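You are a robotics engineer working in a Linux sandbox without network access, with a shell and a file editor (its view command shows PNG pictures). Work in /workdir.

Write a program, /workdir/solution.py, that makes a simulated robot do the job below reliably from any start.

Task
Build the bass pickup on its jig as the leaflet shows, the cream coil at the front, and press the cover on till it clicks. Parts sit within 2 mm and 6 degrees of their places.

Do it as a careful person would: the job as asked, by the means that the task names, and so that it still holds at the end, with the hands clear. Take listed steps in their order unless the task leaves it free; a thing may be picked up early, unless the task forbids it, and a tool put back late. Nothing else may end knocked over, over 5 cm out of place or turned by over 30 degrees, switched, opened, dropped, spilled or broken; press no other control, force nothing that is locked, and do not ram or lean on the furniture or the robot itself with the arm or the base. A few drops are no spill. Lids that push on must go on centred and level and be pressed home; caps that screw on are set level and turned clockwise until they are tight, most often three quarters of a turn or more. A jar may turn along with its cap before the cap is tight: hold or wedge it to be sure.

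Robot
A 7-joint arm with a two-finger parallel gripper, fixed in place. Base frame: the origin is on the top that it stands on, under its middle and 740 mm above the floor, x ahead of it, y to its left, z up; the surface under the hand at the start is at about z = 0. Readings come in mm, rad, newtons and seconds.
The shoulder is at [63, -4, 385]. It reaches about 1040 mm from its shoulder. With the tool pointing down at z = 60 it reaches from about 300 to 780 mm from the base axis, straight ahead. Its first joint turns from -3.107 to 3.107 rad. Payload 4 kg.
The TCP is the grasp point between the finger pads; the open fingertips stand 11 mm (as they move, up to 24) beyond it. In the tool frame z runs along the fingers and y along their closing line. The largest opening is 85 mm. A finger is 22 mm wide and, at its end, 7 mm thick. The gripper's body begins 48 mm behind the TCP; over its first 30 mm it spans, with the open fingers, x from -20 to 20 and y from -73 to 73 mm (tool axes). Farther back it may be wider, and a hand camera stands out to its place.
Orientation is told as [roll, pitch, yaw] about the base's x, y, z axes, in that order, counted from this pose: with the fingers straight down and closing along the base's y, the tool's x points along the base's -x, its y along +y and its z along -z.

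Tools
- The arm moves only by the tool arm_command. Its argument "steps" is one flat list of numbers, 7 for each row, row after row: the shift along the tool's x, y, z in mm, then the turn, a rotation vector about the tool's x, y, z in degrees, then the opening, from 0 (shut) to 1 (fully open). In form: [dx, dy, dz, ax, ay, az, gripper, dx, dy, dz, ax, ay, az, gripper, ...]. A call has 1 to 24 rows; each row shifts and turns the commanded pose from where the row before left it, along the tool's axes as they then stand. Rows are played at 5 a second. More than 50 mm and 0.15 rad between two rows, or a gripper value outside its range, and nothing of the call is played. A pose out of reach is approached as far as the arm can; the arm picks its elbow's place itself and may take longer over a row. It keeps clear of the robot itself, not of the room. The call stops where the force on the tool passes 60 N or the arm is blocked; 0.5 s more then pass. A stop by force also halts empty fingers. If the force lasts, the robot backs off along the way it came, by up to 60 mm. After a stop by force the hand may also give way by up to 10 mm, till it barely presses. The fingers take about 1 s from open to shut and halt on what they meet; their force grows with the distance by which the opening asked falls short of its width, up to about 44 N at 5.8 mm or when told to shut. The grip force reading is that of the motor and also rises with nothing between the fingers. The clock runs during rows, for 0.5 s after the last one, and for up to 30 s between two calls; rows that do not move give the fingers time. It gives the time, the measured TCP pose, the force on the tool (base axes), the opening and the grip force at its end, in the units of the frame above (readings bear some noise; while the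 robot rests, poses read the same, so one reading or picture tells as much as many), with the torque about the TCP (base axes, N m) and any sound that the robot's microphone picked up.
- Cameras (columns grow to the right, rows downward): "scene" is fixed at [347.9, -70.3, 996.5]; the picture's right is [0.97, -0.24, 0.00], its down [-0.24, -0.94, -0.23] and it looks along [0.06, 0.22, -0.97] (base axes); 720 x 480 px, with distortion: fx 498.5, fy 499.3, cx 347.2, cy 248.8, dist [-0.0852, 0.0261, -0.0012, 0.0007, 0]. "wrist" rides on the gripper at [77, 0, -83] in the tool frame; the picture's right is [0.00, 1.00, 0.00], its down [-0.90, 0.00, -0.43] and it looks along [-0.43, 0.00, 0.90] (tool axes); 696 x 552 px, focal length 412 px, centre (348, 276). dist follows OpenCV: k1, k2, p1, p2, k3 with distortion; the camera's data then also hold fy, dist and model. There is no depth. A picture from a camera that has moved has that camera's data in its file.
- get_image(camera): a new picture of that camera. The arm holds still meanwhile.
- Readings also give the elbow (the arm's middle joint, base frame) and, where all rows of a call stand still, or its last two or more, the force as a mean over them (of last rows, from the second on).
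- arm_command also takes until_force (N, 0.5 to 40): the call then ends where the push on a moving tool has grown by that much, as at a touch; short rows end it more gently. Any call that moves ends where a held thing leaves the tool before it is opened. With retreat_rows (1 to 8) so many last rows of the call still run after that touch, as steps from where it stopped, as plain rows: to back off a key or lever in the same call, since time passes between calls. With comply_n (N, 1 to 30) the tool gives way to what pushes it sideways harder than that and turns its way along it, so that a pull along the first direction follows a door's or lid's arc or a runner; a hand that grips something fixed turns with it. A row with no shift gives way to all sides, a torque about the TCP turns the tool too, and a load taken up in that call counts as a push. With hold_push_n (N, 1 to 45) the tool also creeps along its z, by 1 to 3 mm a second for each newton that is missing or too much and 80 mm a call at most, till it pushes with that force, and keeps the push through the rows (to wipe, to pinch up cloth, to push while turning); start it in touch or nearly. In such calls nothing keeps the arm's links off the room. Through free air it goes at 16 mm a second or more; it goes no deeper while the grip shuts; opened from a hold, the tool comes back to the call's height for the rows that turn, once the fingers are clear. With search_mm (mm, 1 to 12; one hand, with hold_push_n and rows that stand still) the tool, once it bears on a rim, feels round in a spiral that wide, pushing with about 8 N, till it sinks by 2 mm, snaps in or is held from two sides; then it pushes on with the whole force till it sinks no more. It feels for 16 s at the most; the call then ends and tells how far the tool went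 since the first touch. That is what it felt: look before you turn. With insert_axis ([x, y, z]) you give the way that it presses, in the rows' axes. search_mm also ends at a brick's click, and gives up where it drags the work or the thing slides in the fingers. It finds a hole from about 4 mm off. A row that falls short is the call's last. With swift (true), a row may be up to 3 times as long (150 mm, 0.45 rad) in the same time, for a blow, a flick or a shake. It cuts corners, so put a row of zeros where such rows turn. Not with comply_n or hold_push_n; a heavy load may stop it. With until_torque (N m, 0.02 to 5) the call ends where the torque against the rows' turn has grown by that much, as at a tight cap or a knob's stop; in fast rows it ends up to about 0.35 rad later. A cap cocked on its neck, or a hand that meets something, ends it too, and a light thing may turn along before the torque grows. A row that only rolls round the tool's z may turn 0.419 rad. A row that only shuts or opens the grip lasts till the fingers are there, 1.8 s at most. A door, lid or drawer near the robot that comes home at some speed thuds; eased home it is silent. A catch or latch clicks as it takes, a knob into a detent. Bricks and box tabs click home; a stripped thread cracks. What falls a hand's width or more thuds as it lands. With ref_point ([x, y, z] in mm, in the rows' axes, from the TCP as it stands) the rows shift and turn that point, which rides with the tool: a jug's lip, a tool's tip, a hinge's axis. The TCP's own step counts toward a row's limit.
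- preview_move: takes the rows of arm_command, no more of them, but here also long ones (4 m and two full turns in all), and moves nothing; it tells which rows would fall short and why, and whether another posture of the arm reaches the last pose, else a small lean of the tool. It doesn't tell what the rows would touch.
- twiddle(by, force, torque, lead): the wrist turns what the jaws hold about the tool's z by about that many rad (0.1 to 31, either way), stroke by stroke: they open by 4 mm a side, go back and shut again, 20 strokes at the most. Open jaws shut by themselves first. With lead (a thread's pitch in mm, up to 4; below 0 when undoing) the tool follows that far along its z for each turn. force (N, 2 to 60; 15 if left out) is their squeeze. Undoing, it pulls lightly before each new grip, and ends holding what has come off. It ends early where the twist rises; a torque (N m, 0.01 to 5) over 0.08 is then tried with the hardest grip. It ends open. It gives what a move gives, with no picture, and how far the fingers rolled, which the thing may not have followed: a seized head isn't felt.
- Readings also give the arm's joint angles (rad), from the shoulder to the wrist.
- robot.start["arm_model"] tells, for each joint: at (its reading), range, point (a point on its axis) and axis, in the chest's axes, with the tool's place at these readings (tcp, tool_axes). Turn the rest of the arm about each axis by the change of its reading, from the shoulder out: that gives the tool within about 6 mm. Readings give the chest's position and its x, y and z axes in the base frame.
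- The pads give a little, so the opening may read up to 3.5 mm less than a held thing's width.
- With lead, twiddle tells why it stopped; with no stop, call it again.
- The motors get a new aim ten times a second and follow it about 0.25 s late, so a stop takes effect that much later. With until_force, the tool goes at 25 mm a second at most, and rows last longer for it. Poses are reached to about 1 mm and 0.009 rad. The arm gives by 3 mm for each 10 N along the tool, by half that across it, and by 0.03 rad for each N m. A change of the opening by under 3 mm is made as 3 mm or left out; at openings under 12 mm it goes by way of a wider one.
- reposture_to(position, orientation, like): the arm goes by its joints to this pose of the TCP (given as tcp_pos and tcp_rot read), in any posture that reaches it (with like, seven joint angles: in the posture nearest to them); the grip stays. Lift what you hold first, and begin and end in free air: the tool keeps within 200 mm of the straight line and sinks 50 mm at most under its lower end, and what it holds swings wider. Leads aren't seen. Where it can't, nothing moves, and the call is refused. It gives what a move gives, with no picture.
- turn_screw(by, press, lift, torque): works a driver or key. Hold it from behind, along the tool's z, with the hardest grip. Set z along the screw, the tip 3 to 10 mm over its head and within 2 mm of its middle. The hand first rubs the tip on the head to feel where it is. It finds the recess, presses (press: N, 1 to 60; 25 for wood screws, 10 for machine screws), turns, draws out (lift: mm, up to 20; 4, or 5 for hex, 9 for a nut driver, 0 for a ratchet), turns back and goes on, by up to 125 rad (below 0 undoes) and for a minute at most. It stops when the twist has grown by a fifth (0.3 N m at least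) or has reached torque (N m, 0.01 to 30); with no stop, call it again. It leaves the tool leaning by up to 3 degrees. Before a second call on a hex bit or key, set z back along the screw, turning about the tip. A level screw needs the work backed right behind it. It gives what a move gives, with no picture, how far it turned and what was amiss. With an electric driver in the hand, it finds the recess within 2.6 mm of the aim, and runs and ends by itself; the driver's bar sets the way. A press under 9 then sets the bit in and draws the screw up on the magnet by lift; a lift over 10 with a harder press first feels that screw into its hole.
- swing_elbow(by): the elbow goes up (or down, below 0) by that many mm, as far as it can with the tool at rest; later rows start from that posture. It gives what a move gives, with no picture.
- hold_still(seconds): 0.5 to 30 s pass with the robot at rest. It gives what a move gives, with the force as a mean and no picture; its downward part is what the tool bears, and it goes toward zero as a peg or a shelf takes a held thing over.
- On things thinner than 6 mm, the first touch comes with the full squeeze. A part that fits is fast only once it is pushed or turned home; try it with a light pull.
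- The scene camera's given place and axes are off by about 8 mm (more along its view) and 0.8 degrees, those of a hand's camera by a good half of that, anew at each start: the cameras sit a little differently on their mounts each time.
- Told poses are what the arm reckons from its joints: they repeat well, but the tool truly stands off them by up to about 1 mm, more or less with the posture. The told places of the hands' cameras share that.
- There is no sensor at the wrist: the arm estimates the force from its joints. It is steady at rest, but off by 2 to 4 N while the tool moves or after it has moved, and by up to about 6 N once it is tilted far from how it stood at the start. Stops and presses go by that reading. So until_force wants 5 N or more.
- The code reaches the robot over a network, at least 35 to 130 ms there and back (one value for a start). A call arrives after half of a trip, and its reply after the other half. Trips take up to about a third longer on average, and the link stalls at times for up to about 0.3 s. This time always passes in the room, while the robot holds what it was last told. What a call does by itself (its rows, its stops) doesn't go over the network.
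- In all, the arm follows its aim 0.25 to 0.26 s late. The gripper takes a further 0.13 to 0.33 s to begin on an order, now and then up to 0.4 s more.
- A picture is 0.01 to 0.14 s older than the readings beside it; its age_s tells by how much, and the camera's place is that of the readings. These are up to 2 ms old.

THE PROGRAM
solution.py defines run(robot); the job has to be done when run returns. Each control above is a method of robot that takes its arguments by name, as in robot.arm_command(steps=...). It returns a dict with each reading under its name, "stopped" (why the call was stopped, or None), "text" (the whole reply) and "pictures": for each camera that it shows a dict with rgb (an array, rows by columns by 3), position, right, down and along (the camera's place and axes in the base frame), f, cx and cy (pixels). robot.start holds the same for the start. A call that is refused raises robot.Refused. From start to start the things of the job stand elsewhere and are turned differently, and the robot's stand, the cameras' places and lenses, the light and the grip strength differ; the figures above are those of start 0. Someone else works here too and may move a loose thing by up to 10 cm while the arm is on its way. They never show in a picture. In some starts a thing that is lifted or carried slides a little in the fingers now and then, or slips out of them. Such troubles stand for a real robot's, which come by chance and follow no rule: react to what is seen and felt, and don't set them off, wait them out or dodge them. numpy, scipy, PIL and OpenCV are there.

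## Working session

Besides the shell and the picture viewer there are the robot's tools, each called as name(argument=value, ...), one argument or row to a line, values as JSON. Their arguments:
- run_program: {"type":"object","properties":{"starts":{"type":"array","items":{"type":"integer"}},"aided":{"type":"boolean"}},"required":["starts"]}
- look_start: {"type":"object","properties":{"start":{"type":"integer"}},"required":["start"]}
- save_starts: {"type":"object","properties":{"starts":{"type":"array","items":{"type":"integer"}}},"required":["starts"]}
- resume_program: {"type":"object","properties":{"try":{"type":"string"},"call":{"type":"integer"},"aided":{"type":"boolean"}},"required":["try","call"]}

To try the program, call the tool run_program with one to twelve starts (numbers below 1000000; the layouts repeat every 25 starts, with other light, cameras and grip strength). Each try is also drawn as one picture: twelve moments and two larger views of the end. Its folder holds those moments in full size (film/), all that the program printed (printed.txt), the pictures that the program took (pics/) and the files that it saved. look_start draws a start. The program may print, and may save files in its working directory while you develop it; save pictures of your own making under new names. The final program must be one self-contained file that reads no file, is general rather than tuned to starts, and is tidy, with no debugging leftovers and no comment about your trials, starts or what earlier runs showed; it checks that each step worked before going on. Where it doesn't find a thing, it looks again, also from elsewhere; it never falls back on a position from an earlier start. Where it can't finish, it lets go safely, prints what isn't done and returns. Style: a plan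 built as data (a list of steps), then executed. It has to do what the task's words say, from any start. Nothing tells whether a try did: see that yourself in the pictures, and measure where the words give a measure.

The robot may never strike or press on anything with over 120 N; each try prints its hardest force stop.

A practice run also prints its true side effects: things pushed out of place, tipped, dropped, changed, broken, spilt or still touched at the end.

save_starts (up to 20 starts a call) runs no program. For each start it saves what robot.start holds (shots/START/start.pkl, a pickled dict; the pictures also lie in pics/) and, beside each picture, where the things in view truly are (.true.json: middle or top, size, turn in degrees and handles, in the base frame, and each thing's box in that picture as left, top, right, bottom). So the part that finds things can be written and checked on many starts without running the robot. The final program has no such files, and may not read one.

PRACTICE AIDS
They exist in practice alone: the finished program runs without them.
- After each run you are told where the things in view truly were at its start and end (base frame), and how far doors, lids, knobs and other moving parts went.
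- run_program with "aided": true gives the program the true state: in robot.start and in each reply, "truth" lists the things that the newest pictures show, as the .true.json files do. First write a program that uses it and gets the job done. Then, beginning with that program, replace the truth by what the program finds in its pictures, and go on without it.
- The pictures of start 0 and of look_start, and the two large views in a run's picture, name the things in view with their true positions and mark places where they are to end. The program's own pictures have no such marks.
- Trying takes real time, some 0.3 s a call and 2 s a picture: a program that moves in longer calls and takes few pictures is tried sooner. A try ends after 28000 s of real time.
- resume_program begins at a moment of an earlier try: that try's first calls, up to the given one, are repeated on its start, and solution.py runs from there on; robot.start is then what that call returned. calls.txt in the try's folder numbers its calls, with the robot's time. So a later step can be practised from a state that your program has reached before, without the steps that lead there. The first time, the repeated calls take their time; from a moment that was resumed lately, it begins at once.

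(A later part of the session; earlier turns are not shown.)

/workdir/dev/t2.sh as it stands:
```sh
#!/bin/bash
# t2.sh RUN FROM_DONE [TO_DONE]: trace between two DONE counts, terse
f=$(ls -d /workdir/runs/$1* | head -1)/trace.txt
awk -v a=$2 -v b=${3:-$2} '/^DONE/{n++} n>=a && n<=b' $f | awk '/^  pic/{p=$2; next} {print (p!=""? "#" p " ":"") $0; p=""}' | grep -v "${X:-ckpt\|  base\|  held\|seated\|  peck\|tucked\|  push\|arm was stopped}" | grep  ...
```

```bash
cd /workdir; X="ckpt\|  base\|  held\|  peck\|  push\|arm was stopped" S="\(pole\|tray\|cover\|plate\|slotted\)" dev/t2.sh 050_start325 0 3 | head -70
```

```text
 stock black coil on edge 0.6 (325.9 303.0 -1.0 | 0 0 1.7)
 seated (-0.3 0 -0.6 | 0 0 0) 0.8 [0.3 0 0.62]
 seated (-0.3 0 7.7 | 0 0 0) 0.4 [0.3 0 7.79]
 seated (0 -0.2 4.4 | 0 4.7 0) 0.6 [0.1 0.3 7.75]
!! the spacer has left its channel
 stock black coil on edge 0.6 (326.5 303.0 -0.9 | 0 0 1.8)
 stock leaning spacer 0.6 (319.6 250.0 31.7 | 0 0 0.1)
 seated (-0.3 0 -0.6 | 0 0.3 0) 0.8 [0.3 0 0.88]
 seated (-0.3 0 7.6 | 0 -0.1 0) 0.4 [0.3 0 7.8 ]
#13 again leaning spacer [((0.6), '(319.8 251.1 31.7 | 0 0 0.1)', ), ((0.6), '(319.8 251.1 31.7 | 0 0 0.1)', )]
take leaning spacer tool (319.8 258.8 44.7 | 0 -8.0 -89.8) 80.8 85 F
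 shut (-0.3 -0.3 0.8 | -0.2 -0.2 -0.1) 80.8 39.1
aside (479.2 50.0 -0.2 | 0 0 6.8)
 down [-0.2 0.6 0.53] [-0.1 -0.7 1.2]
#15 again flat spacer [((0.8), '(479.6 47.8 -0.1 | 0 0 6.8)', ), ((0.8), '(479.6 47.8 -0.1 | 0 0 6.8)', )]
take flat spacer tool (480.5 39.8 15.2 | 0 58.0 -83.1) 80.8 85 F
 shut (-0.4 -1.1 0.8 | -0.1 -0.1 0) 80.8 38.9
aside (479.3 30.0 -0.2 | 0 0 4.1)
 down [0.9 0.6 0.24] [-1.2 2.3 1. ]
#17 again spacer [((0.6), '(483.3 39.2 -0.2 | 0 0 4.0)', ), ((0.6), '(483.6 34.4 -0.2 | 0 0 4.0)', )]
take spacer tool (483.3 39.2 28.1 | 0 0 -175.9) 4.9 17 T
 shut (0.4 0.4 0.5 | 0 0 0) 0 32.2
 miss (0.4 0.4 0.5 | 0 0 0) 0.0
!! the fingers missed the spacer
#18 again spacer [((0.6), '(482.5 39.4 -0.2 | 0 0 4.0)', ), ((0.6), '(482.8 34.5 -0.2 | 0 0 4.0)', )]
take spacer tool (490.5 39.9 28.1 | 0 0 -175.9) 4.9 17 T
 shut (0 -0.1 0.3 | -0.1 0 0) 0 28.0
 miss (0 -0.1 0.3 | -0.1 0 0) 0.0
!! the fingers missed the spacer
 stock black coil on edge 0.6 (326.5 303.0 -0.9 | 0 0 1.8)
 stock flat spacer 0.8 (479.7 38.5 0 | 0 0 4.3)
#23 again flat spacer [((0), '(479.7 38.8 0 | 0 0 7.2)', F)]
!! the flat spacer is not where it was
 stock black coil on edge 0.6 (326.5 303.0 -0.9 | 0 0 1.8)
 stock flat spacer 0.9 (466.6 -14.0 0 | 0 0 4.1)
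#28 again flat spacer [((0.9), '(466.0 -14.1 -0.1 | 0 0 4.1)', ), ((0.8), '(466.0 -14.1 0 | 0 0 4.1)', )]
take flat spacer tool (465.4 -6.1 15.3 | 0 58.0 94.1) 80.8 85 F
 shut (-0.4 0.4 0 | 0 0 0) 80.8 39.0
aside (459.3 30.0 -0.2 | 0 0 4.3)
 down [0.4 0.2 0.65] [-1.2 -0.6 0.2]
#30 again spacer [((0.9), '(459.9 29.2 -0.2 | 0 0 4.5)', )]
take spacer tool (459.9 29.2 28.1 | 0 0 -175.4) 4.9 17 T
 shut (0.4 -0.1 -0.4 | -0.1 0.2 -0.1) 4.8 37.5
 tucked [-1.2 0.5 -0.14] [-0.6 0.2 5.8]
 seated (-0.5 0 -0.1 | 0 0 0) 0.8 [0.5 0 0.19]
DONE spacer into the back channel 514.3 call 227
#33 again black coil on edge [((0.7), '(325.5 303.1 -0.9 | 0 0 1.7)', )]
take black coil on edge tool (325.5 303.1 36.0 | 0 0 -178.2) 11 23 F
 shut (0.2 -0.3 0 | -0.1 0.1 0) 10.8 39.9
aside (398.9 329.9 -0.2 | 0 0 14.2)
rolled (0.7 1.3 2.0 | -42.2 -0.3 0) [-1.8 1.9 1.8] 10.8
!! a coil stood on its edge
 stock black coil 0.6 (394.8 346.7 -0.5 | 0 0 14.0)
#39 again black coil [((0.6), '(395.0 346.4 -0.5 | 0 0 13.9)', )]
take black coil tool (395.0 346.4 30.9 | 0 0 -166.0) 22.6 35 T
 shut (-0.4 0 0 | -0.1 -0.2 -0.1) 22.4 39.2
 seated (0.4 0.2 -0.1 | 0 -0.2 0) 0.8 [0.4 0.2 0.33]
DONE black coil onto the back posts 578.1 call 260
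#42 again pole [((0.7), '(290.4 152.9 0 | 0 0 0)', )]
take pole tool (292.7 154.3 39.5 | 0 -16.0 -150.0) 9.5 22 T
 shut (-0.5 -0.2 0.5 | 0.1 0 0.1) 9.6 39.7
 seated (0 0 -0.2 | 0 0 0) 0.5 [0.0 0 0.23]
DONE pole into hole 1 of the cream coil 602.8 call 273
```

```bash
cd /workdir; python dev/final.py; cp solution.py tmp/final_c.py; wc -l solution.py; grep -n "dbg\|trace(\|pickle\|open(" solution.py | head
```

```text
unused run 1797
unused numpy 18
unused lower 1596
unused tuck_in 1600
unused snap_on 1615
1806 lines; long: 0
1805 solution.py
```

run_program(
  starts=[212,213,214,215,216,217,218,219,220,221,222,223],
)

```text
start 212: the program ran to its end; ended at 547 s after 275 calls; force stops 0; side effects: none; picture: runs/051_start212/film.png
truly, at the start (base frame, mm): pickup base plate middle [723.0, -547.0, 10.0], turned -156.0 degrees; ceramic bar middle [664.0, -138.0, 5.0], turned -29.0 degrees; maple spacer middle [505.0, -104.0, 14.0], turned -55.0 degrees; cream coil middle [817.0, -290.0, 6.0], turned -48.0 degrees; maple spacer middle [560.0, -65.0, 14.0], turned -55.0 degrees; black coil middle [700.0, -249.0, 6.0], turned -45.0 degrees; pole piece middle [613.0, -410.0, 12.0], turned -106.0 degrees; pole piece middle [488.0, -338.0, 12.0], turned -23.0 degrees; pole piece middle [453.0, -346.0, 12.0], turned -168.0 degrees; pole piece middle [561.0, -347.0, 12.0], turned 41.0 degrees; pole piece middle [651.0, -197.0, 12.0], turned 142.0 degrees; pole piece middle [516.0, -390.0, 12.0], turned 168.0 degrees; pole piece middle [558.0, -397.0, 12.0], turned -100.0 degrees; pole piece middle [602.0, -164.0, 12.0], turned -12.0 degrees; pickup cover middle [737.0, -380.0, 12.0], turned -33.0 degrees; thumb screw middle [323.0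, -104.0, 20.0], turned -45.0 degrees
truly, at the end (base frame, mm): pickup base plate middle [602.0, -276.0, 36.0], turned -45.0 degrees; ceramic bar middle [602.0, -276.0, 34.0], turned -45.0 degrees; cream coil middle [593.0, -284.0, 45.0], turned -45.0 degrees; maple spacer middle [617.0, -261.0, 34.0], turned -45.0 degrees; black coil middle [609.0, -268.0, 45.0], turned -45.0 degrees; pole piece middle [603.0, -261.0, 41.0], turned -78.0 degrees; pole piece middle [589.0, -247.0, 41.0], turned -8.0 degrees; pole piece middle [630.0, -288.0, 41.0], turned -140.0 degrees; pole piece middle [573.0, -264.0, 41.0], turned 63.0 degrees; pole piece middle [586.0, -277.0, 41.0], turned 155.0 degrees; pole piece middle [616.0, -274.0, 41.0], turned -160.0 degrees; pole piece middle [613.0, -304.0, 41.0], turned -70.0 degrees; pole piece middle [600.0, -291.0, 41.0], turned -8.0 degrees; pickup cover middle [602.0, -276.0, 41.0], turned -45.0 degrees; pole block middle [455.0, -173.0, 8.0], turned -45.0 degrees; slotted block middle [533.0, -85.0, 6.0], turned -55.0 degrees
The pickup is built.

start 213: the program ran to its end; ended at 537 s after 267 calls; force stops 0; side effects: none; picture: runs/051_start213/film.png
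truly, at the start (base frame, mm): pickup base plate middle [581.0, -469.0, 10.0], turned -89.0 degrees; ceramic bar middle [442.0, -294.0, 5.0], turned -29.0 degrees; maple spacer middle [508.0, -97.0, 14.0], turned -47.0 degrees; cream coil middle [756.0, -286.0, 6.0], turned -45.0 degrees; maple spacer middle [558.0, -50.0, 14.0], turned -47.0 degrees; black coil middle [599.0, -138.0, 6.0], turned -151.0 degrees; pole piece middle [377.0, -198.0, 12.0], turned 50.0 degrees; pole piece middle [454.0, -93.0, 12.0], turned 76.0 degrees; pole piece middle [377.0, -288.0, 12.0], turned 59.0 degrees; pole piece middle [459.0, -255.0, 12.0], turned -151.0 degrees; pole piece middle [687.0, -213.0, 12.0], turned -53.0 degrees; pole piece middle [658.0, -188.0, 12.0], turned -14.0 degrees; pole piece middle [528.0, -344.0, 12.0], turned 104.0 degrees; pole piece middle [710.0, -192.0, 12.0], turned 78.0 degrees; pickup cover middle [722.0, -387.0, 12.0], turned -59.0 degrees
truly, at the end (base frame, mm): pickup base plate middle [601.0, -276.0, 36.0], turned -45.0 degrees; ceramic bar middle [601.0, -277.0, 34.0], turned -45.0 degrees; cream coil middle [593.0, -284.0, 45.0], turned -45.0 degrees; maple spacer middle [616.0, -262.0, 34.0], turned -45.0 degrees; black coil middle [609.0, -268.0, 45.0], turned 135.0 degrees; pole piece middle [629.0, -288.0, 41.0], turned 58.0 degrees; pole piece middle [616.0, -274.0, 41.0], turned 34.0 degrees; pole piece middle [603.0, -261.0, 41.0], turned 88.0 degrees; pole piece middle [589.0, -248.0, 41.0], turned 177.0 degrees; pole piece middle [599.0, -291.0, 41.0], turned -54.0 degrees; pole piece middle [586.0, -277.0, 41.0], turned -9.0 degrees; pole piece middle [573.0, -264.0, 41.0], turned 133.0 degrees; pole piece middle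 [613.0, -304.0, 41.0], turned 89.0 degrees; pickup cover middle [601.0, -276.0, 41.0], turned -45.0 degrees; pole block middle [455.0, -173.0, 8.0], turned -45.0 degrees; slotted block middle [533.0, -73.0, 6.0], turned -47.0 degrees
The pickup is built.

start 214: the program ran to its end; ended at 535 s after 259 calls; force stops 0; side effects: none; picture: runs/051_start214/film.png
truly, at the start (base frame, mm): pickup base plate middle [601.0, -437.0, 10.0], turned 47.0 degrees; ceramic bar middle [506.0, -393.0, 5.0], turned -117.0 degrees; maple spacer middle [567.0, -128.0, 14.0], turned -33.0 degrees; cream coil middle [876.0, -329.0, 6.0], turned 87.0 degrees; maple spacer middle [604.0, -71.0, 14.0], turned -33.0 degrees; black coil middle [717.0, -200.0, 6.0], turned -117.0 degrees; pole piece middle [461.0, -360.0, 12.0], turned 78.0 degrees; pole piece middle [417.0, -272.0, 12.0], turned -107.0 degrees; pole piece middle [497.0, -300.0, 12.0], turned 104.0 degrees; pole piece middle [349.0, -246.0, 12.0], turned 149.0 degrees; pole piece middle [775.0, -303.0, 12.0], turned -99.0 degrees; pole piece middle [627.0, -184.0, 12.0], turned -27.0 degrees; pole piece middle [670.0, -161.0, 12.0], turned -91.0 degrees; pole piece middle [559.0, -358.0, 12.0], turned -79.0 degrees; pickup cover middle [765.0, -395.0, 12.0], turned -50.0 degrees; pole block middle [491.0, -208.0, 8.0], turned -45.0 degrees
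truly, at the end (base frame, mm): pickup base plate middle [636.0, -312.0, 36.0], turned 135.0 degrees; ceramic bar middle [637.0, -312.0, 34.0], turned -45.0 degrees; maple spacer middle [622.0, -327.0, 34.0], turned -45.0 degrees; cream coil middle [628.0, -319.0, 45.0], turned 135.0 degrees; maple spacer middle [652.0, -297.0, 34.0], turned -45.0 degrees; black coil middle [644.0, -303.0, 45.0], turned 135.0 degrees; pole piece middle [638.0, -297.0, 41.0], turned 102.0 degrees; pole piece middle [651.0, -310.0, 41.0], turned -80.0 degrees; pole piece middle [635.0, -326.0, 41.0], turned 159.0 degrees; pole piece middle [665.0, -324.0, 41.0], turned 146.0 degrees; pole piece middle [648.0, -340.0, 41.0], turned -99.0 degrees; pole piece middle [621.0, -313.0, 41.0], turned -30.0 degrees; pole piece middle [625.0, -283.0, 41.0], turned -97.0 degrees; pole piece middle [608.0, -300.0, 41.0], turned -43.0 degrees; pickup cover middle [765.0, -395.0, 12.0], turned -50.0 degrees; plate block middle [725.0, -470.0, 8.0], turned -45.0 degrees
Not done: pole piece into hole 4 of the black coil; cover on till it clicks

start 215: the program ran to its end; ended at 573 s after 285 calls; force stops 0; side effects: none; picture: runs/051_start215/film.png
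truly, at the start (base frame, mm): pickup base plate middle [477.0, -260.0, 21.0], turned 39.0 degrees; ceramic bar middle [646.0, -123.0, 5.0], turned -43.0 degrees; maple spacer middle [519.0, -109.0, 14.0], turned -41.0 degrees; cream coil middle [785.0, -277.0, 6.0], turned -55.0 degrees; maple spacer middle [564.0, -58.0, 14.0], turned -41.0 degrees; black coil middle [692.0, -222.0, 6.0], turned 130.0 degrees; pole piece middle [284.0, -285.0, 12.0], turned 159.0 degrees; pole piece middle [668.0, -258.0, 12.0], turned 98.0 degrees; pole piece middle [422.0, -340.0, 12.0], turned -7.0 degrees; pole piece middle [494.0, 35.0, 12.0], turned -127.0 degrees; pole piece middle [719.0, -506.0, 12.0], turned 127.0 degrees; pole piece middle [581.0, -379.0, 12.0], turned 78.0 degrees; pole piece middle [371.0, -306.0, 12.0], turned -42.0 degrees; pole piece middle [734.0, -199.0, 12.0], turned -64.0 degrees; pickup cover middle [760.0, -374.0, 12.0], turned -49.0 degrees; pole block middle [455.0, -172.0, 8.0], turned -45.0 degrees
truly, at the end (base frame, mm): pickup base plate middle [601.0, -276.0, 36.0], turned 135.0 degrees; ceramic bar middle [602.0, -276.0, 34.0], turned -45.0 degrees; cream coil middle [593.0, -284.0, 45.0], turned -45.0 degrees; black coil middle [610.0, -268.0, 45.0], turned 135.0 degrees; pole piece middle [616.0, -275.0, 41.0], turned -169.0 degrees; pole piece middle [573.0, -264.0, 41.0], turned 102.0 degrees; pole piece middle [613.0, -304.0, 41.0], turned 12.0 degrees; pole piece middle [630.0, -287.0, 41.0], turned -145.0 degrees; pole piece middle [603.0, -261.0, 41.0], turned 82.0 degrees; pole piece middle [586.0, -277.0, 41.0], turned 98.0 degrees; pole piece middle [589.0, -248.0, 41.0], turned -25.0 degrees; pole piece middle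 [600.0, -291.0, 41.0], turned -55.0 degrees; pickup cover middle [601.0, -276.0, 41.0], turned -45.0 degrees; pole block middle [455.0, -172.0, 8.0], turned -45.0 degrees; slotted block middle [542.0, -84.0, 6.0], turned -41.0 degrees; plate block middle [689.0, -435.0, 8.0], turned -45.0 degrees
The pickup is built.

start 216: the program ran to its end; ended at 536 s after 266 calls; force stops 0; side effects: none; picture: runs/051_start216/film.png
truly, at the start (base frame, mm): pickup base plate middle [523.0, -327.0, 16.0], turned 159.0 degrees; ceramic bar middle [769.0, -247.0, 5.0], turned 151.0 degrees; maple spacer middle [491.0, -119.0, 14.0], turned -43.0 degrees; cream coil middle [841.0, -328.0, 6.0], turned -169.0 degrees; maple spacer middle [537.0, -69.0, 14.0], turned -43.0 degrees; black coil middle [657.0, -202.0, 6.0], turned 87.0 degrees; pole piece middle [494.0, 30.0, 12.0], turned -22.0 degrees; pole piece middle [718.0, -270.0, 12.0], turned -94.0 degrees; pole piece middle [515.0, 1.0, 12.0], turned 143.0 degrees; pole piece middle [567.0, -167.0, 12.0], turned -27.0 degrees; pole piece middle [446.0, -400.0, 12.0], turned 27.0 degrees; pole piece middle [413.0, -247.0, 12.0], turned -31.0 degrees; pole piece middle [624.0, -128.0, 12.0], turned -108.0 degrees; pole piece middle [616.0, -37.0, 12.0], turned 8.0 degrees; pickup cover middle [737.0, -376.0, 12.0], turned -62.0 degrees; thumb screw middle [323.0, -104.0, 20.0], turned -45.0 degrees
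truly, at the end (base frame, mm): pickup base plate middle [601.0, -276.0, 36.0], turned -45.0 degrees; ceramic bar middle [601.0, -276.0, 34.0], turned 135.0 degrees; cream coil middle [593.0, -285.0, 45.0], turned 135.0 degrees; black coil middle [609.0, -268.0, 45.0], turned 135.0 degrees; pole piece middle [629.0, -288.0, 41.0], turned -31.0 degrees; pole piece middle [586.0, -278.0, 41.0], turned -101.0 degrees; pole piece middle [616.0, -275.0, 41.0], turned 124.0 degrees; pole piece middle [572.0, -264.0, 41.0], turned -12.0 degrees; pole piece middle [589.0, -248.0, 41.0], turned 56.0 degrees; pole piece middle [613.0, -304.0, 41.0], turned -11.0 degrees; pole piece middle [599.0, -291.0, 41.0], turned -119.0 degrees; pole piece middle [602.0, -261.0, 41.0], turned -3.0 degrees; pickup cover middle [601.0, -276.0, 41.0], turned -45.0 degrees; pole block middle [455.0, -173.0, 8.0], turned -45.0 degrees; slotted block middle [514.0, -94.0, 6.0], turned -43.0 degrees; plate block middle [689.0, -435.0, 8.0], turned -45.0 degrees
The pickup is built.

start 217: the program ran to its end; ended at 513 s after 248 calls; force stops 0; side effects: none; picture: runs/051_start217/film.png
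truly, at the start (base frame, mm): pickup base plate middle [620.0, -435.0, 10.0], turned -34.0 degrees; ceramic bar middle [626.0, -129.0, 5.0], turned -150.0 degrees; maple spacer middle [519.0, -115.0, 14.0], turned -45.0 degrees; cream coil middle [769.0, -292.0, 6.0], turned 147.0 degrees; maple spacer middle [567.0, -66.0, 14.0], turned -45.0 degrees; black coil middle [677.0, -171.0, 6.0], turned -171.0 degrees; pole piece middle [507.0, -348.0, 12.0], turned -50.0 degrees; pole piece middle [360.0, -301.0, 12.0], turned 44.0 degrees; pole piece middle [443.0, -264.0, 12.0], turned 165.0 degrees; pole piece middle [533.0, 13.0, 12.0], turned -79.0 degrees; pole piece middle [469.0, -283.0, 12.0], turned -150.0 degrees; pole piece middle [352.0, -253.0, 12.0], turned 160.0 degrees; pole piece middle [554.0, -101.0, 21.0], turned 140.0 degrees; pole piece middle [467.0, -338.0, 12.0], turned -52.0 degrees; pickup cover middle [769.0, -396.0, 12.0], turned -46.0 degrees; pole block middle [455.0, -173.0, 8.0], turned -45.0 degrees
truly, at the end (base frame, mm): pickup base plate middle [601.0, -276.0, 36.0], turned 135.0 degrees; ceramic bar middle [601.0, -276.0, 34.0], turned 135.0 degrees; cream coil middle [593.0, -284.0, 45.0], turned 135.0 degrees; black coil middle [610.0, -268.0, 45.0], turned 135.0 degrees; pole piece middle [573.0, -264.0, 41.0], turned -29.0 degrees; pole piece middle [603.0, -261.0, 41.0], turned 90.0 degrees; pole piece middle [613.0, -304.0, 41.0], turned 172.0 degrees; pole piece middle [630.0, -288.0, 41.0], turned -91.0 degrees; pole piece middle [586.0, -277.0, 41.0], turned -142.0 degrees; pole piece middle [616.0, -274.0, 41.0], turned 178.0 degrees; pole piece middle [589.0, -247.0, 41.0], turned 124.0 degrees; pole piece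 middle [599.0, -291.0, 41.0], turned -24.0 degrees; pickup cover middle [601.0, -276.0, 41.0], turned -45.0 degrees; pole block middle [455.0, -173.0, 8.0], turned -45.0 degrees; slotted block middle [543.0, -91.0, 6.0], turned -45.0 degrees; plate block middle [711.0, -449.0, 8.0], turned -54.0 degrees
The pickup is built.

start 218: the program ran to its end; ended at 638 s after 317 calls; force stops 0; side effects: none; picture: runs/051_start218/film.png
truly, at the start (base frame, mm): pickup base plate middle [689.0, -494.0, 21.0], turned 162.0 degrees; ceramic bar middle [594.0, -173.0, 5.0], turned 155.0 degrees; maple spacer middle [513.0, -118.0, 14.0], turned -44.0 degrees; cream coil middle [787.0, -294.0, 6.0], turned -31.0 degrees; maple spacer middle [561.0, -69.0, 14.0], turned -44.0 degrees; black coil middle [687.0, -228.0, 6.0], turned -42.0 degrees; pole piece middle [676.0, -162.0, 12.0], turned 19.0 degrees; pole piece middle [373.0, -193.0, 12.0], turned 34.0 degrees; pole piece middle [682.0, -249.0, 12.0], turned 83.0 degrees; pole piece middle [713.0, -154.0, 12.0], turned -11.0 degrees; pole piece middle [728.0, -207.0, 12.0], turned 175.0 degrees; pole piece middle [606.0, -432.0, 12.0], turned 117.0 degrees; pole piece middle [436.0, -322.0, 12.0], turned -158.0 degrees; pole piece middle [658.0, -95.0, 12.0], turned -116.0 degrees; pickup cover middle [727.0, -356.0, 12.0], turned -44.0 degrees; pole block middle [455.0, -173.0, 8.0], turned -45.0 degrees
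truly, at the end (base frame, mm): pickup base plate middle [601.0, -276.0, 36.0], turned -45.0 degrees; ceramic bar middle [601.0, -277.0, 34.0], turned 135.0 degrees; cream coil middle [593.0, -285.0, 45.0], turned -46.0 degrees; black coil middle [610.0, -268.0, 45.0], turned -45.0 degrees; pole piece middle [587.0, -278.0, 41.0], turned 11.0 degrees; pole piece middle [630.0, -288.0, 41.0], turned 34.0 degrees; pole piece middle [573.0, -264.0, 41.0], turned 81.0 degrees; pole piece middle [589.0, -248.0, 41.0], turned -18.0 degrees; pole piece middle [600.0, -291.0, 41.0], turned 169.0 degrees; pole piece middle [613.0, -305.0, 41.0], turned 145.0 degrees; pole piece middle [602.0, -261.0, 41.0], turned -146.0 degrees; pole piece middle [616.0, -274.0, 41.0], turned -117.0 degrees; pickup cover middle [601.0, -276.0, 41.0], turned -45.0 degrees; pole block middle [455.0, -173.0, 8.0], turned -45.0 degrees; slotted block middle [538.0, -92.0, 6.0], turned -46.0 degrees; plate block middle [703.0, -460.0, 8.0], turned -37.0 degrees
The pickup is built.

start 219: the program ran to its end; ended at 576 s after 269 calls; force stops 0; side effects: none; picture: runs/051_start219/film.png
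truly, at the start (base frame, mm): pickup base plate middle [855.0, -357.0, 20.0], turned 111.0 degrees; ceramic bar middle [426.0, -311.0, 5.0], turned -179.0 degrees; maple spacer middle [511.0, -118.0, 14.0], turned -44.0 degrees; cream coil middle [839.0, -310.0, 6.0], turned -65.0 degrees; maple spacer middle [559.0, -70.0, 14.0], turned -44.0 degrees; black coil middle [734.0, -253.0, 6.0], turned -55.0 degrees; pole piece middle [730.0, -174.0, 12.0], turned -44.0 degrees; pole piece middle [483.0, -344.0, 12.0], turned 166.0 degrees; pole piece middle [704.0, -139.0, 12.0], turned 103.0 degrees; pole piece middle [690.0, -190.0, 12.0], turned 64.0 degrees; pole piece middle [358.0, -263.0, 12.0], turned 40.0 degrees; pole piece middle [626.0, -151.0, 12.0], turned -28.0 degrees; pole piece middle [520.0, -365.0, 12.0], turned 163.0 degrees; pole piece middle [650.0, -187.0, 12.0], turned -102.0 degrees; pickup cover middle [745.0, -394.0, 12.0], turned -53.0 degrees; thumb screw middle [323.0, -104.0, 20.0], turned -45.0 degrees
truly, at the end (base frame, mm): pickup base plate middle [601.0, -276.0, 36.0], turned 135.0 degrees; ceramic bar middle [601.0, -277.0, 34.0], turned 135.0 degrees; cream coil middle [593.0, -284.0, 45.0], turned -45.0 degrees; black coil middle [610.0, -268.0, 45.0], turned -45.0 degrees; pole piece middle [603.0, -261.0, 41.0], turned -49.0 degrees; pole piece middle [589.0, -248.0, 41.0], turned -154.0 degrees; pole piece middle [616.0, -274.0, 41.0], turned 100.0 degrees; pole piece middle [599.0, -291.0, 41.0], turned 59.0 degrees; pole piece middle [630.0, -288.0, 41.0], turned 62.0 degrees; pole piece middle [613.0, -304.0, 41.0], turned -26.0 degrees; pole piece middle [586.0, -278.0, 41.0], turned -170.0 degrees; pole piece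 middle [573.0, -264.0, 41.0], turned -89.0 degrees; pickup cover middle [601.0, -276.0, 41.0], turned -45.0 degrees; pole block middle [455.0, -173.0, 8.0], turned -45.0 degrees; slotted block middle [535.0, -94.0, 6.0], turned -44.0 degrees; plate block middle [689.0, -435.0, 8.0], turned -45.0 degrees
The pickup is built.

start 220: the program ran to its end; ended at 499 s after 246 calls; force stops 0; side effects: none; picture: runs/051_start220/film.png
truly, at the start (base frame, mm): pickup base plate middle [87.0, -468.0, 10.0], turned -102.0 degrees; ceramic bar middle [352.0, -431.0, 5.0], turned 167.0 degrees; maple spacer middle [264.0, -327.0, 14.0], turned -92.0 degrees; cream coil middle [396.0, -708.0, 6.0], turned -114.0 degrees; maple spacer middle [332.0, -330.0, 14.0], turned -92.0 degrees; black coil middle [319.0, -579.0, 6.0], turned 92.0 degrees; pole piece middle [19.0, -283.0, 12.0], turned 166.0 degrees; pole piece middle [387.0, -314.0, 12.0], turned 78.0 degrees; pole piece middle [392.0, -514.0, 12.0], turned -158.0 degrees; pole piece middle [96.0, -338.0, 12.0], turned -121.0 degrees; pole piece middle [471.0, -318.0, 12.0], turned -42.0 degrees; pole piece middle [304.0, -623.0, 12.0], turned 65.0 degrees; pole piece middle [389.0, -556.0, 12.0], turned 57.0 degrees; pole piece middle [63.0, -657.0, 12.0], turned 177.0 degrees; pickup cover middle [305.0, -728.0, 12.0], turned -88.0 degrees; slotted block middle [298.0, -329.0, 6.0], turned -92.0 degrees
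truly, at the end (base frame, mm): pickup base plate middle [230.0, -520.0, 36.0], turned -90.0 degrees; ceramic bar middle [230.0, -521.0, 34.0], turned 90.0 degrees; cream coil middle [218.0, -520.0, 45.0], turned -91.0 degrees; black coil middle [242.0, -520.0, 45.0], turned 90.0 degrees; pole piece middle [242.0, -549.0, 41.0], turned -169.0 degrees; pole piece middle [242.0, -511.0, 41.0], turned 65.0 degrees; pole piece middle [219.0, -511.0, 41.0], turned -170.0 degrees; pole piece middle [242.0, -492.0, 41.0], turned -90.0 degrees; pole piece middle [242.0, -530.0, 41.0], turned -97.0 degrees; pole piece middle [219.0, -492.0, 41.0], turned 78.0 degrees; pole piece middle [218.0, -530.0, 41.0], turned 71.0 degrees; pole piece middle [218.0, -549.0, 41.0], turned -161.0 degrees; pickup cover middle [230.0, -520.0, 41.0], turned -90.0 degrees; pole block middle [200.0, -344.0, 8.0], turned -90.0 degrees; slotted block middle [298.0, -329.0, 6.0], turned -92.0 degrees; plate block middle [180.0, -695.0, 8.0], turned -90.0 degrees
The pickup is built.

start 221: the program ran to its end; ended at 548 s after 273 calls; force stops 0; side effects: none; picture: runs/051_start221/film.png
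truly, at the start (base frame, mm): pickup base plate middle [344.0, 501.0, 21.0], turned 20.0 degrees; ceramic bar middle [133.0, 641.0, 5.0], turned -166.0 degrees; maple spacer middle [-23.0, 382.0, 14.0], turned 46.0 degrees; cream coil middle [248.0, 667.0, 6.0], turned 140.0 degrees; maple spacer middle [-72.0, 429.0, 14.0], turned 46.0 degrees; black coil middle [45.0, 516.0, 6.0], turned 58.0 degrees; pole piece middle [222.0, 380.0, 12.0], turned 132.0 degrees; pole piece middle [191.0, 266.0, 12.0], turned 92.0 degrees; pole piece middle [24.0, 444.0, 12.0], turned 132.0 degrees; pole piece middle [45.0, 580.0, 12.0], turned 75.0 degrees; pole piece middle [185.0, 402.0, 12.0], turned -61.0 degrees; pole piece middle [85.0, 225.0, 12.0], turned -100.0 degrees; pole piece middle [225.0, 326.0, 12.0], turned -94.0 degrees; pole piece middle [-17.0, 338.0, 12.0], turned 33.0 degrees; pickup cover middle [191.0, 588.0, 12.0], turned -145.0 degrees; slotted block middle [-47.0, 406.0, 6.0], turned 46.0 degrees
truly, at the end (base frame, mm): pickup base plate middle [134.0, 460.0, 36.0], turned 45.0 degrees; ceramic bar middle [134.0, 460.0, 34.0], turned -135.0 degrees; cream coil middle [143.0, 451.0, 45.0], turned 45.0 degrees; maple spacer middle [119.0, 475.0, 34.0], turned 45.0 degrees; black coil middle [126.0, 468.0, 45.0], turned 45.0 degrees; pole piece middle [149.0, 458.0, 41.0], turned 128.0 degrees; pole piece middle [133.0, 475.0, 41.0], turned 107.0 degrees; pole piece middle [136.0, 445.0, 41.0], turned 78.0 degrees; pole piece middle [163.0, 472.0, 41.0], turned 62.0 degrees; pole piece middle [123.0, 431.0, 41.0], turned -56.0 degrees; pole piece middle [146.0, 488.0, 41.0], turned -113.0 degrees; pole piece middle [106.0, 448.0, 41.0], turned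 -77.0 degrees; pole piece middle [119.0, 461.0, 41.0], turned -31.0 degrees; pickup cover middle [134.0, 460.0, 41.0], turned -135.0 degrees; plate block middle [299.0, 523.0, 8.0], turned 10.0 degrees; pole block middle [31.0, 314.0, 8.0], turned 45.0 degrees
The pickup is built.

start 222: the program ran to its end; ended at 1289 s after 656 calls; force stops 0; side effects: none; picture: runs/051_start222/film.png
truly, at the start (base frame, mm): pickup base plate middle [535.0, -421.0, 10.0], turned -121.0 degrees; ceramic bar middle [542.0, -120.0, 14.0], turned -45.0 degrees; maple spacer middle [518.0, -144.0, 14.0], turned -45.0 degrees; cream coil middle [849.0, -313.0, 6.0], turned -38.0 degrees; maple spacer middle [567.0, -97.0, 14.0], turned -45.0 degrees; black coil middle [684.0, -221.0, 6.0], turned -42.0 degrees; pole piece middle [495.0, -312.0, 12.0], turned 61.0 degrees; pole piece middle [665.0, -105.0, 12.0], turned 30.0 degrees; pole piece middle [600.0, -50.0, 12.0], turned -19.0 degrees; pole piece middle [654.0, -157.0, 12.0], turned 76.0 degrees; pole piece middle [713.0, -151.0, 12.0], turned 176.0 degrees; pole piece middle [731.0, -320.0, 12.0], turned -132.0 degrees; pole piece middle [604.0, -197.0, 12.0], turned -118.0 degrees; pole piece middle [734.0, -271.0, 12.0], turned -146.0 degrees; pickup cover middle [792.0, -368.0, 12.0], turned 165.0 degrees; pole block middle [455.0, -173.0, 8.0], turned -45.0 degrees
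truly, at the end (base frame, mm): pickup base plate middle [601.0, -276.0, 36.0], turned -45.0 degrees; maple spacer middle [587.0, -291.0, 34.0], turned -45.0 degrees; cream coil middle [592.0, -284.0, 45.0], turned -45.0 degrees; black coil middle [610.0, -268.0, 45.0], turned -45.0 degrees; pole piece middle [586.0, -277.0, 41.0], turned 82.0 degrees; pole piece middle [590.0, -247.0, 41.0], turned 11.0 degrees; pole piece middle [603.0, -261.0, 41.0], turned -29.0 degrees; pole piece middle [599.0, -291.0, 41.0], turned 64.0 degrees; pole piece middle [613.0, -305.0, 41.0], turned 168.0 degrees; pole piece middle [616.0, -274.0, 41.0], turned 16.0 degrees; pole piece middle [573.0, -264.0, 41.0], turned -120.0 degrees; pole piece middle [802.0, -208.0, 5.0], turned -144.0 degrees; pickup cover middle [792.0, -368.0, 12.0], turned 165.0 degrees; plate block middle [689.0, -435.0, 8.0], turned -45.0 degrees; leaflet middle [798.0, -58.0, 133.0], turned -45.0 degrees; slotted block middle [542.0, -121.0, 6.0], turned -46.0 degrees
Not done: pole piece into hole 4 of the black coil; cover on till it clicks

start 223: the program ran to its end; ended at 530 s after 261 calls; force stops 0; side effects: none; picture: runs/051_start223/film.png
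truly, at the start (base frame, mm): pickup base plate middle [537.0, -421.0, 10.0], turned -38.0 degrees; ceramic bar middle [483.0, -335.0, 5.0], turned -149.0 degrees; maple spacer middle [519.0, -115.0, 14.0], turned -45.0 degrees; cream coil middle [805.0, -314.0, 6.0], turned 101.0 degrees; maple spacer middle [567.0, -66.0, 14.0], turned -45.0 degrees; black coil middle [659.0, -148.0, 6.0], turned -52.0 degrees; pole piece middle [572.0, 22.0, 12.0], turned 105.0 degrees; pole piece middle [688.0, -211.0, 12.0], turned 49.0 degrees; pole piece middle [449.0, -255.0, 12.0], turned 105.0 degrees; pole piece middle [761.0, -265.0, 12.0], turned -148.0 degrees; pole piece middle [452.0, -85.0, 12.0], turned -60.0 degrees; pole piece middle [400.0, -335.0, 12.0], turned -152.0 degrees; pole piece middle [432.0, -327.0, 12.0], turned 165.0 degrees; pole piece middle [478.0, -467.0, 12.0], turned 126.0 degrees; pickup cover middle [770.0, -400.0, 12.0], turned -59.0 degrees; thumb screw middle [323.0, -104.0, 20.0], turned -45.0 degrees
truly, at the end (base frame, mm): pickup base plate middle [602.0, -276.0, 36.0], turned 135.0 degrees; ceramic bar middle [602.0, -276.0, 34.0], turned 135.0 degrees; cream coil middle [593.0, -284.0, 45.0], turned 135.0 degrees; black coil middle [609.0, -267.0, 45.0], turned -45.0 degrees; pole piece middle [630.0, -288.0, 41.0], turned 81.0 degrees; pole piece middle [573.0, -264.0, 41.0], turned 56.0 degrees; pole piece middle [586.0, -278.0, 41.0], turned 104.0 degrees; pole piece middle [600.0, -291.0, 41.0], turned -140.0 degrees; pole piece middle [616.0, -274.0, 41.0], turned -75.0 degrees; pole piece middle [589.0, -247.0, 41.0], turned -125.0 degrees; pole piece middle [613.0, -305.0, 41.0], turned -169.0 degrees; pole piece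 middle [603.0, -261.0, 41.0], turned 145.0 degrees; pickup cover middle [602.0, -276.0, 41.0], turned -45.0 degrees; pole block middle [455.0, -173.0, 8.0], turned -45.0 degrees; slotted block middle [542.0, -91.0, 6.0], turned -45.0 degrees; plate block middle [689.0, -435.0, 8.0], turned -45.0 degrees
The pickup is built.
```

```bash
cd /workdir; tail -32 runs/051_start214/calls.txt; ls runs/051_start214/pics | tail -12; cat dev/lib.py
```

```text
228 480.1 s get_image
229 481.3 s arm_command
230 483.3 s arm_command
231 487.5 s arm_command
232 490.3 s arm_command
233 490.4 s get_image
234 494.5 s arm_command
235 494.6 s get_image
236 497.7 s arm_command
237 500.0 s arm_command
238 501.6 s arm_command
239 503.8 s arm_command
240 506.9 s arm_command
241 507.0 s get_image
242 509.6 s arm_command
243 511.6 s arm_command
244 515.6 s arm_command
245 516.8 s arm_command
246 518.1 s arm_command
247 519.3 s arm_command
248 520.5 s arm_command
249 521.8 s arm_command
250 523.0 s arm_command
251 524.2 s arm_command
252 525.5 s arm_command
253 526.7 s arm_command
254 527.9 s arm_command
255 529.2 s arm_command
256 530.5 s arm_command
257 531.7 s arm_command
258 533.0 s arm_command
259 534.5 s arm_command
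258_wrist.json
258_wrist.png
260_wrist.json
260_wrist.png
266_wrist.json
266_wrist.png
272_wrist.json
272_wrist.png
274_wrist.json
274_wrist.png
280_wrist.json
280_wrist.png
import pickle,sys,time,json,glob,os
MODS=open('/workdir/dev/ORDER').read().split()
exec(compile(''.join(open(f'/workdir/dev/{n}.py').read() for n in MODS),'/workdir/tmp/all.py','exec'))
open('/workdir/tmp/all.py','w').write(''.join(open(f'/workdir/dev/{n}.py').read() for n in MODS))
np.set_printoptions(precision=2,suppress=True,linewidth=170)
def trace(*a): print(*a)
def overlay(view,items,zoom=2,pad=25,gamma=1,full=False):
    pts=[];
    for sh,pose in items:
        p,t=sh.seen_from(pose.inv()(view.camera.pos)); p=pose(p); pts.append(view.project(p[view.shows(p)]))
    uv=np.vstack(pts) if pts else np.zeros((0,2))
    if full or not len(uv): lo=np.array([0,0]); hi=np.array([696,552])
    else: lo=np.maximum(uv.min(0)-pad,0).astype(int); hi=(uv.max(0)+pad).astype(int)
    im=cv2.resize(view.rgb[lo[1]:hi[1],lo[0]:hi[0],::-1],None,fx=zoom,fy=zoom,interpolation=cv2.INTER_CUBIC)
    im=(255*(im/255.)**gamma).astype(np.uint8)
    for u in (uv-lo+.5)*zoom-.5: cv2.circle(im,tuple(np.round(u*16).astype(int)),14 if zoom>1.5 else 8,(255,0,255),-1,cv2.LINE_AA,4)
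    return im
def sheet(ims,cols,out='/workdir/tmp/a.png'):
    h=max(i.shape[0] for i in ims);w=max(i.shape[1] for i in ims)
    ims=[cv2.copyMakeBorder(i,0,h-i.shape[0],0,w-i.shape[1],0) for i in ims]
    while len(ims)%cols: ims.append(np.zeros_like(ims[0]))
    cv2.imwrite(out,np.vstack([np.hstack(ims[i:i+cols]) for i in range(0,len(ims),cols)]))
def pp(p): return '(%.2f %.2f %.2f | %.2f %.2f %.2f)'%(*p.pos,*np.degrees(Rotation.from_matrix(p.rot).as_euler('xyz')))
def tool_of(r): return Pose(r["tcp_pos"], Rotation.from_euler("xyz", r["tcp_rot"]).as_matrix() @ DOWN)
def views(run):
    run=f'/workdir/runs/{run}' if os.path.isdir(f'/workdir/runs/{run}') else glob.glob(f'/workdir/runs/{run}*')[0]
    L=pickle.load(open(run+'/log.pkl','rb')); m=Pose(*L[-1]['mount'])
    old=np.linalg.norm(m.pos)<50
    V=[View(l['pic'],tool_of(l['reply']),CAMERA@m if old else m,l['reply']['gripper_width']) for l in L]
    if old:
        g=pickle.load(open(sorted(glob.glob(run+'/state_*.pkl'))[0],'rb'))['jig']
        jig,m,sc=calibrate(Pose(*g),CAMERA@m,[v for v in V[:19] if v.shows(g[0][None])[0]])
        for v in V: v.camera=v.tool@m
        L[0]['jig']=jig; L[0]['score']=sc
    else: L[0]['jig']=Pose(*pickle.load(open(sorted(glob.glob(run+'/state_*.pkl'))[0],'rb'))['jig'])
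    L[0]['run']=run; L[0]['mount']=m
    return V,L
def state(L,n=None):
    f=sorted(glob.glob(L[0]['run']+'/state_*.pkl'),key=lambda p:int(p.split('_')[-1][:-4]))
    return pickle.load(open(f[0] if n is None else L[0]['run']+f'/state_{n}.pkl','rb'))
def crop(view,pos,half=60,zoom=3,gamma=1,items=()):
    c=view.project(np.array(pos,float)); lo=np.clip(c-half,0,[696-2*half,552-2*half]).astype(int); hi=lo+2*half
    im=cv2.resize(view.rgb[lo[1]:hi[1],lo[0]:hi[0],::-1],None,fx=zoom,fy=zoom,interpolation=cv2.INTER_CUBIC)
    im=(255*(im/255.)**gamma).astype(np.uint8)
    for sh,pose in items:
        p,t=sh.seen_from(pose.inv()(view.camera.pos))
        for u in (view.project(pose(p))-lo+.5)*zoom-.5: cv2.circle(im,tuple(np.round(u*16).astype(int)),12,(255,0,255),-1,cv2.LINE_AA,4)
    return im
def truth(l,*names): return [(t['name'],t['centre'],t.get('turn'),t.get('size')) for t in l['truth'] or [] if any(n in t['name'] for n in names)]
def P6(x,y,z,a,b,c): return Pose((x,y,z),Rotation.from_euler('xyz',[a,b,c],degrees=True).as_matrix())
def offline(L,n=None):
    """a Builder without robot, from checkpoint n"""
    s=state(L,n); b=Builder.__new__(Builder); b.bench=Bench(); P=lambda p: None if p is None else Pose(*p)
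    T=lambda ts:[Thing(KINDS.get(n) or Kind("jig",JIG,WOOD),P(p)) for n,p in ts]
    b.bench.jig,b.bench.leaflet,b.bench.hue=P(s['jig']),P(s['leaflet']),s['hue']; b.bench.leaflet_half=222; b.empty_spots=[]; b.perches={}
    b.bench.loose,b.bench.built=T(s['loose']),T(s['built'])
    d=L[0]['jig']@b.bench.built[0].pose.inv()
    for t in b.bench.things: t.pose=d@t.pose
    b.bench.jig=flat(*L[0]['jig'].pos,L[0]['jig'].yaw)
    b.fitted=dict(zip(PLAN,b.bench.built[1:]))
    return b,PLAN[s['step']],s
def events(L,word):
    pic=ck=None
    for line in open(L[0]['run']+'/trace.txt'):
        if line.startswith('  pic'): pic=int(line.split()[1])
        if line.startswith('  ckpt'): ck=int(line.split()[1])
        if line.startswith(word): yield pic,ck,line.strip()
```

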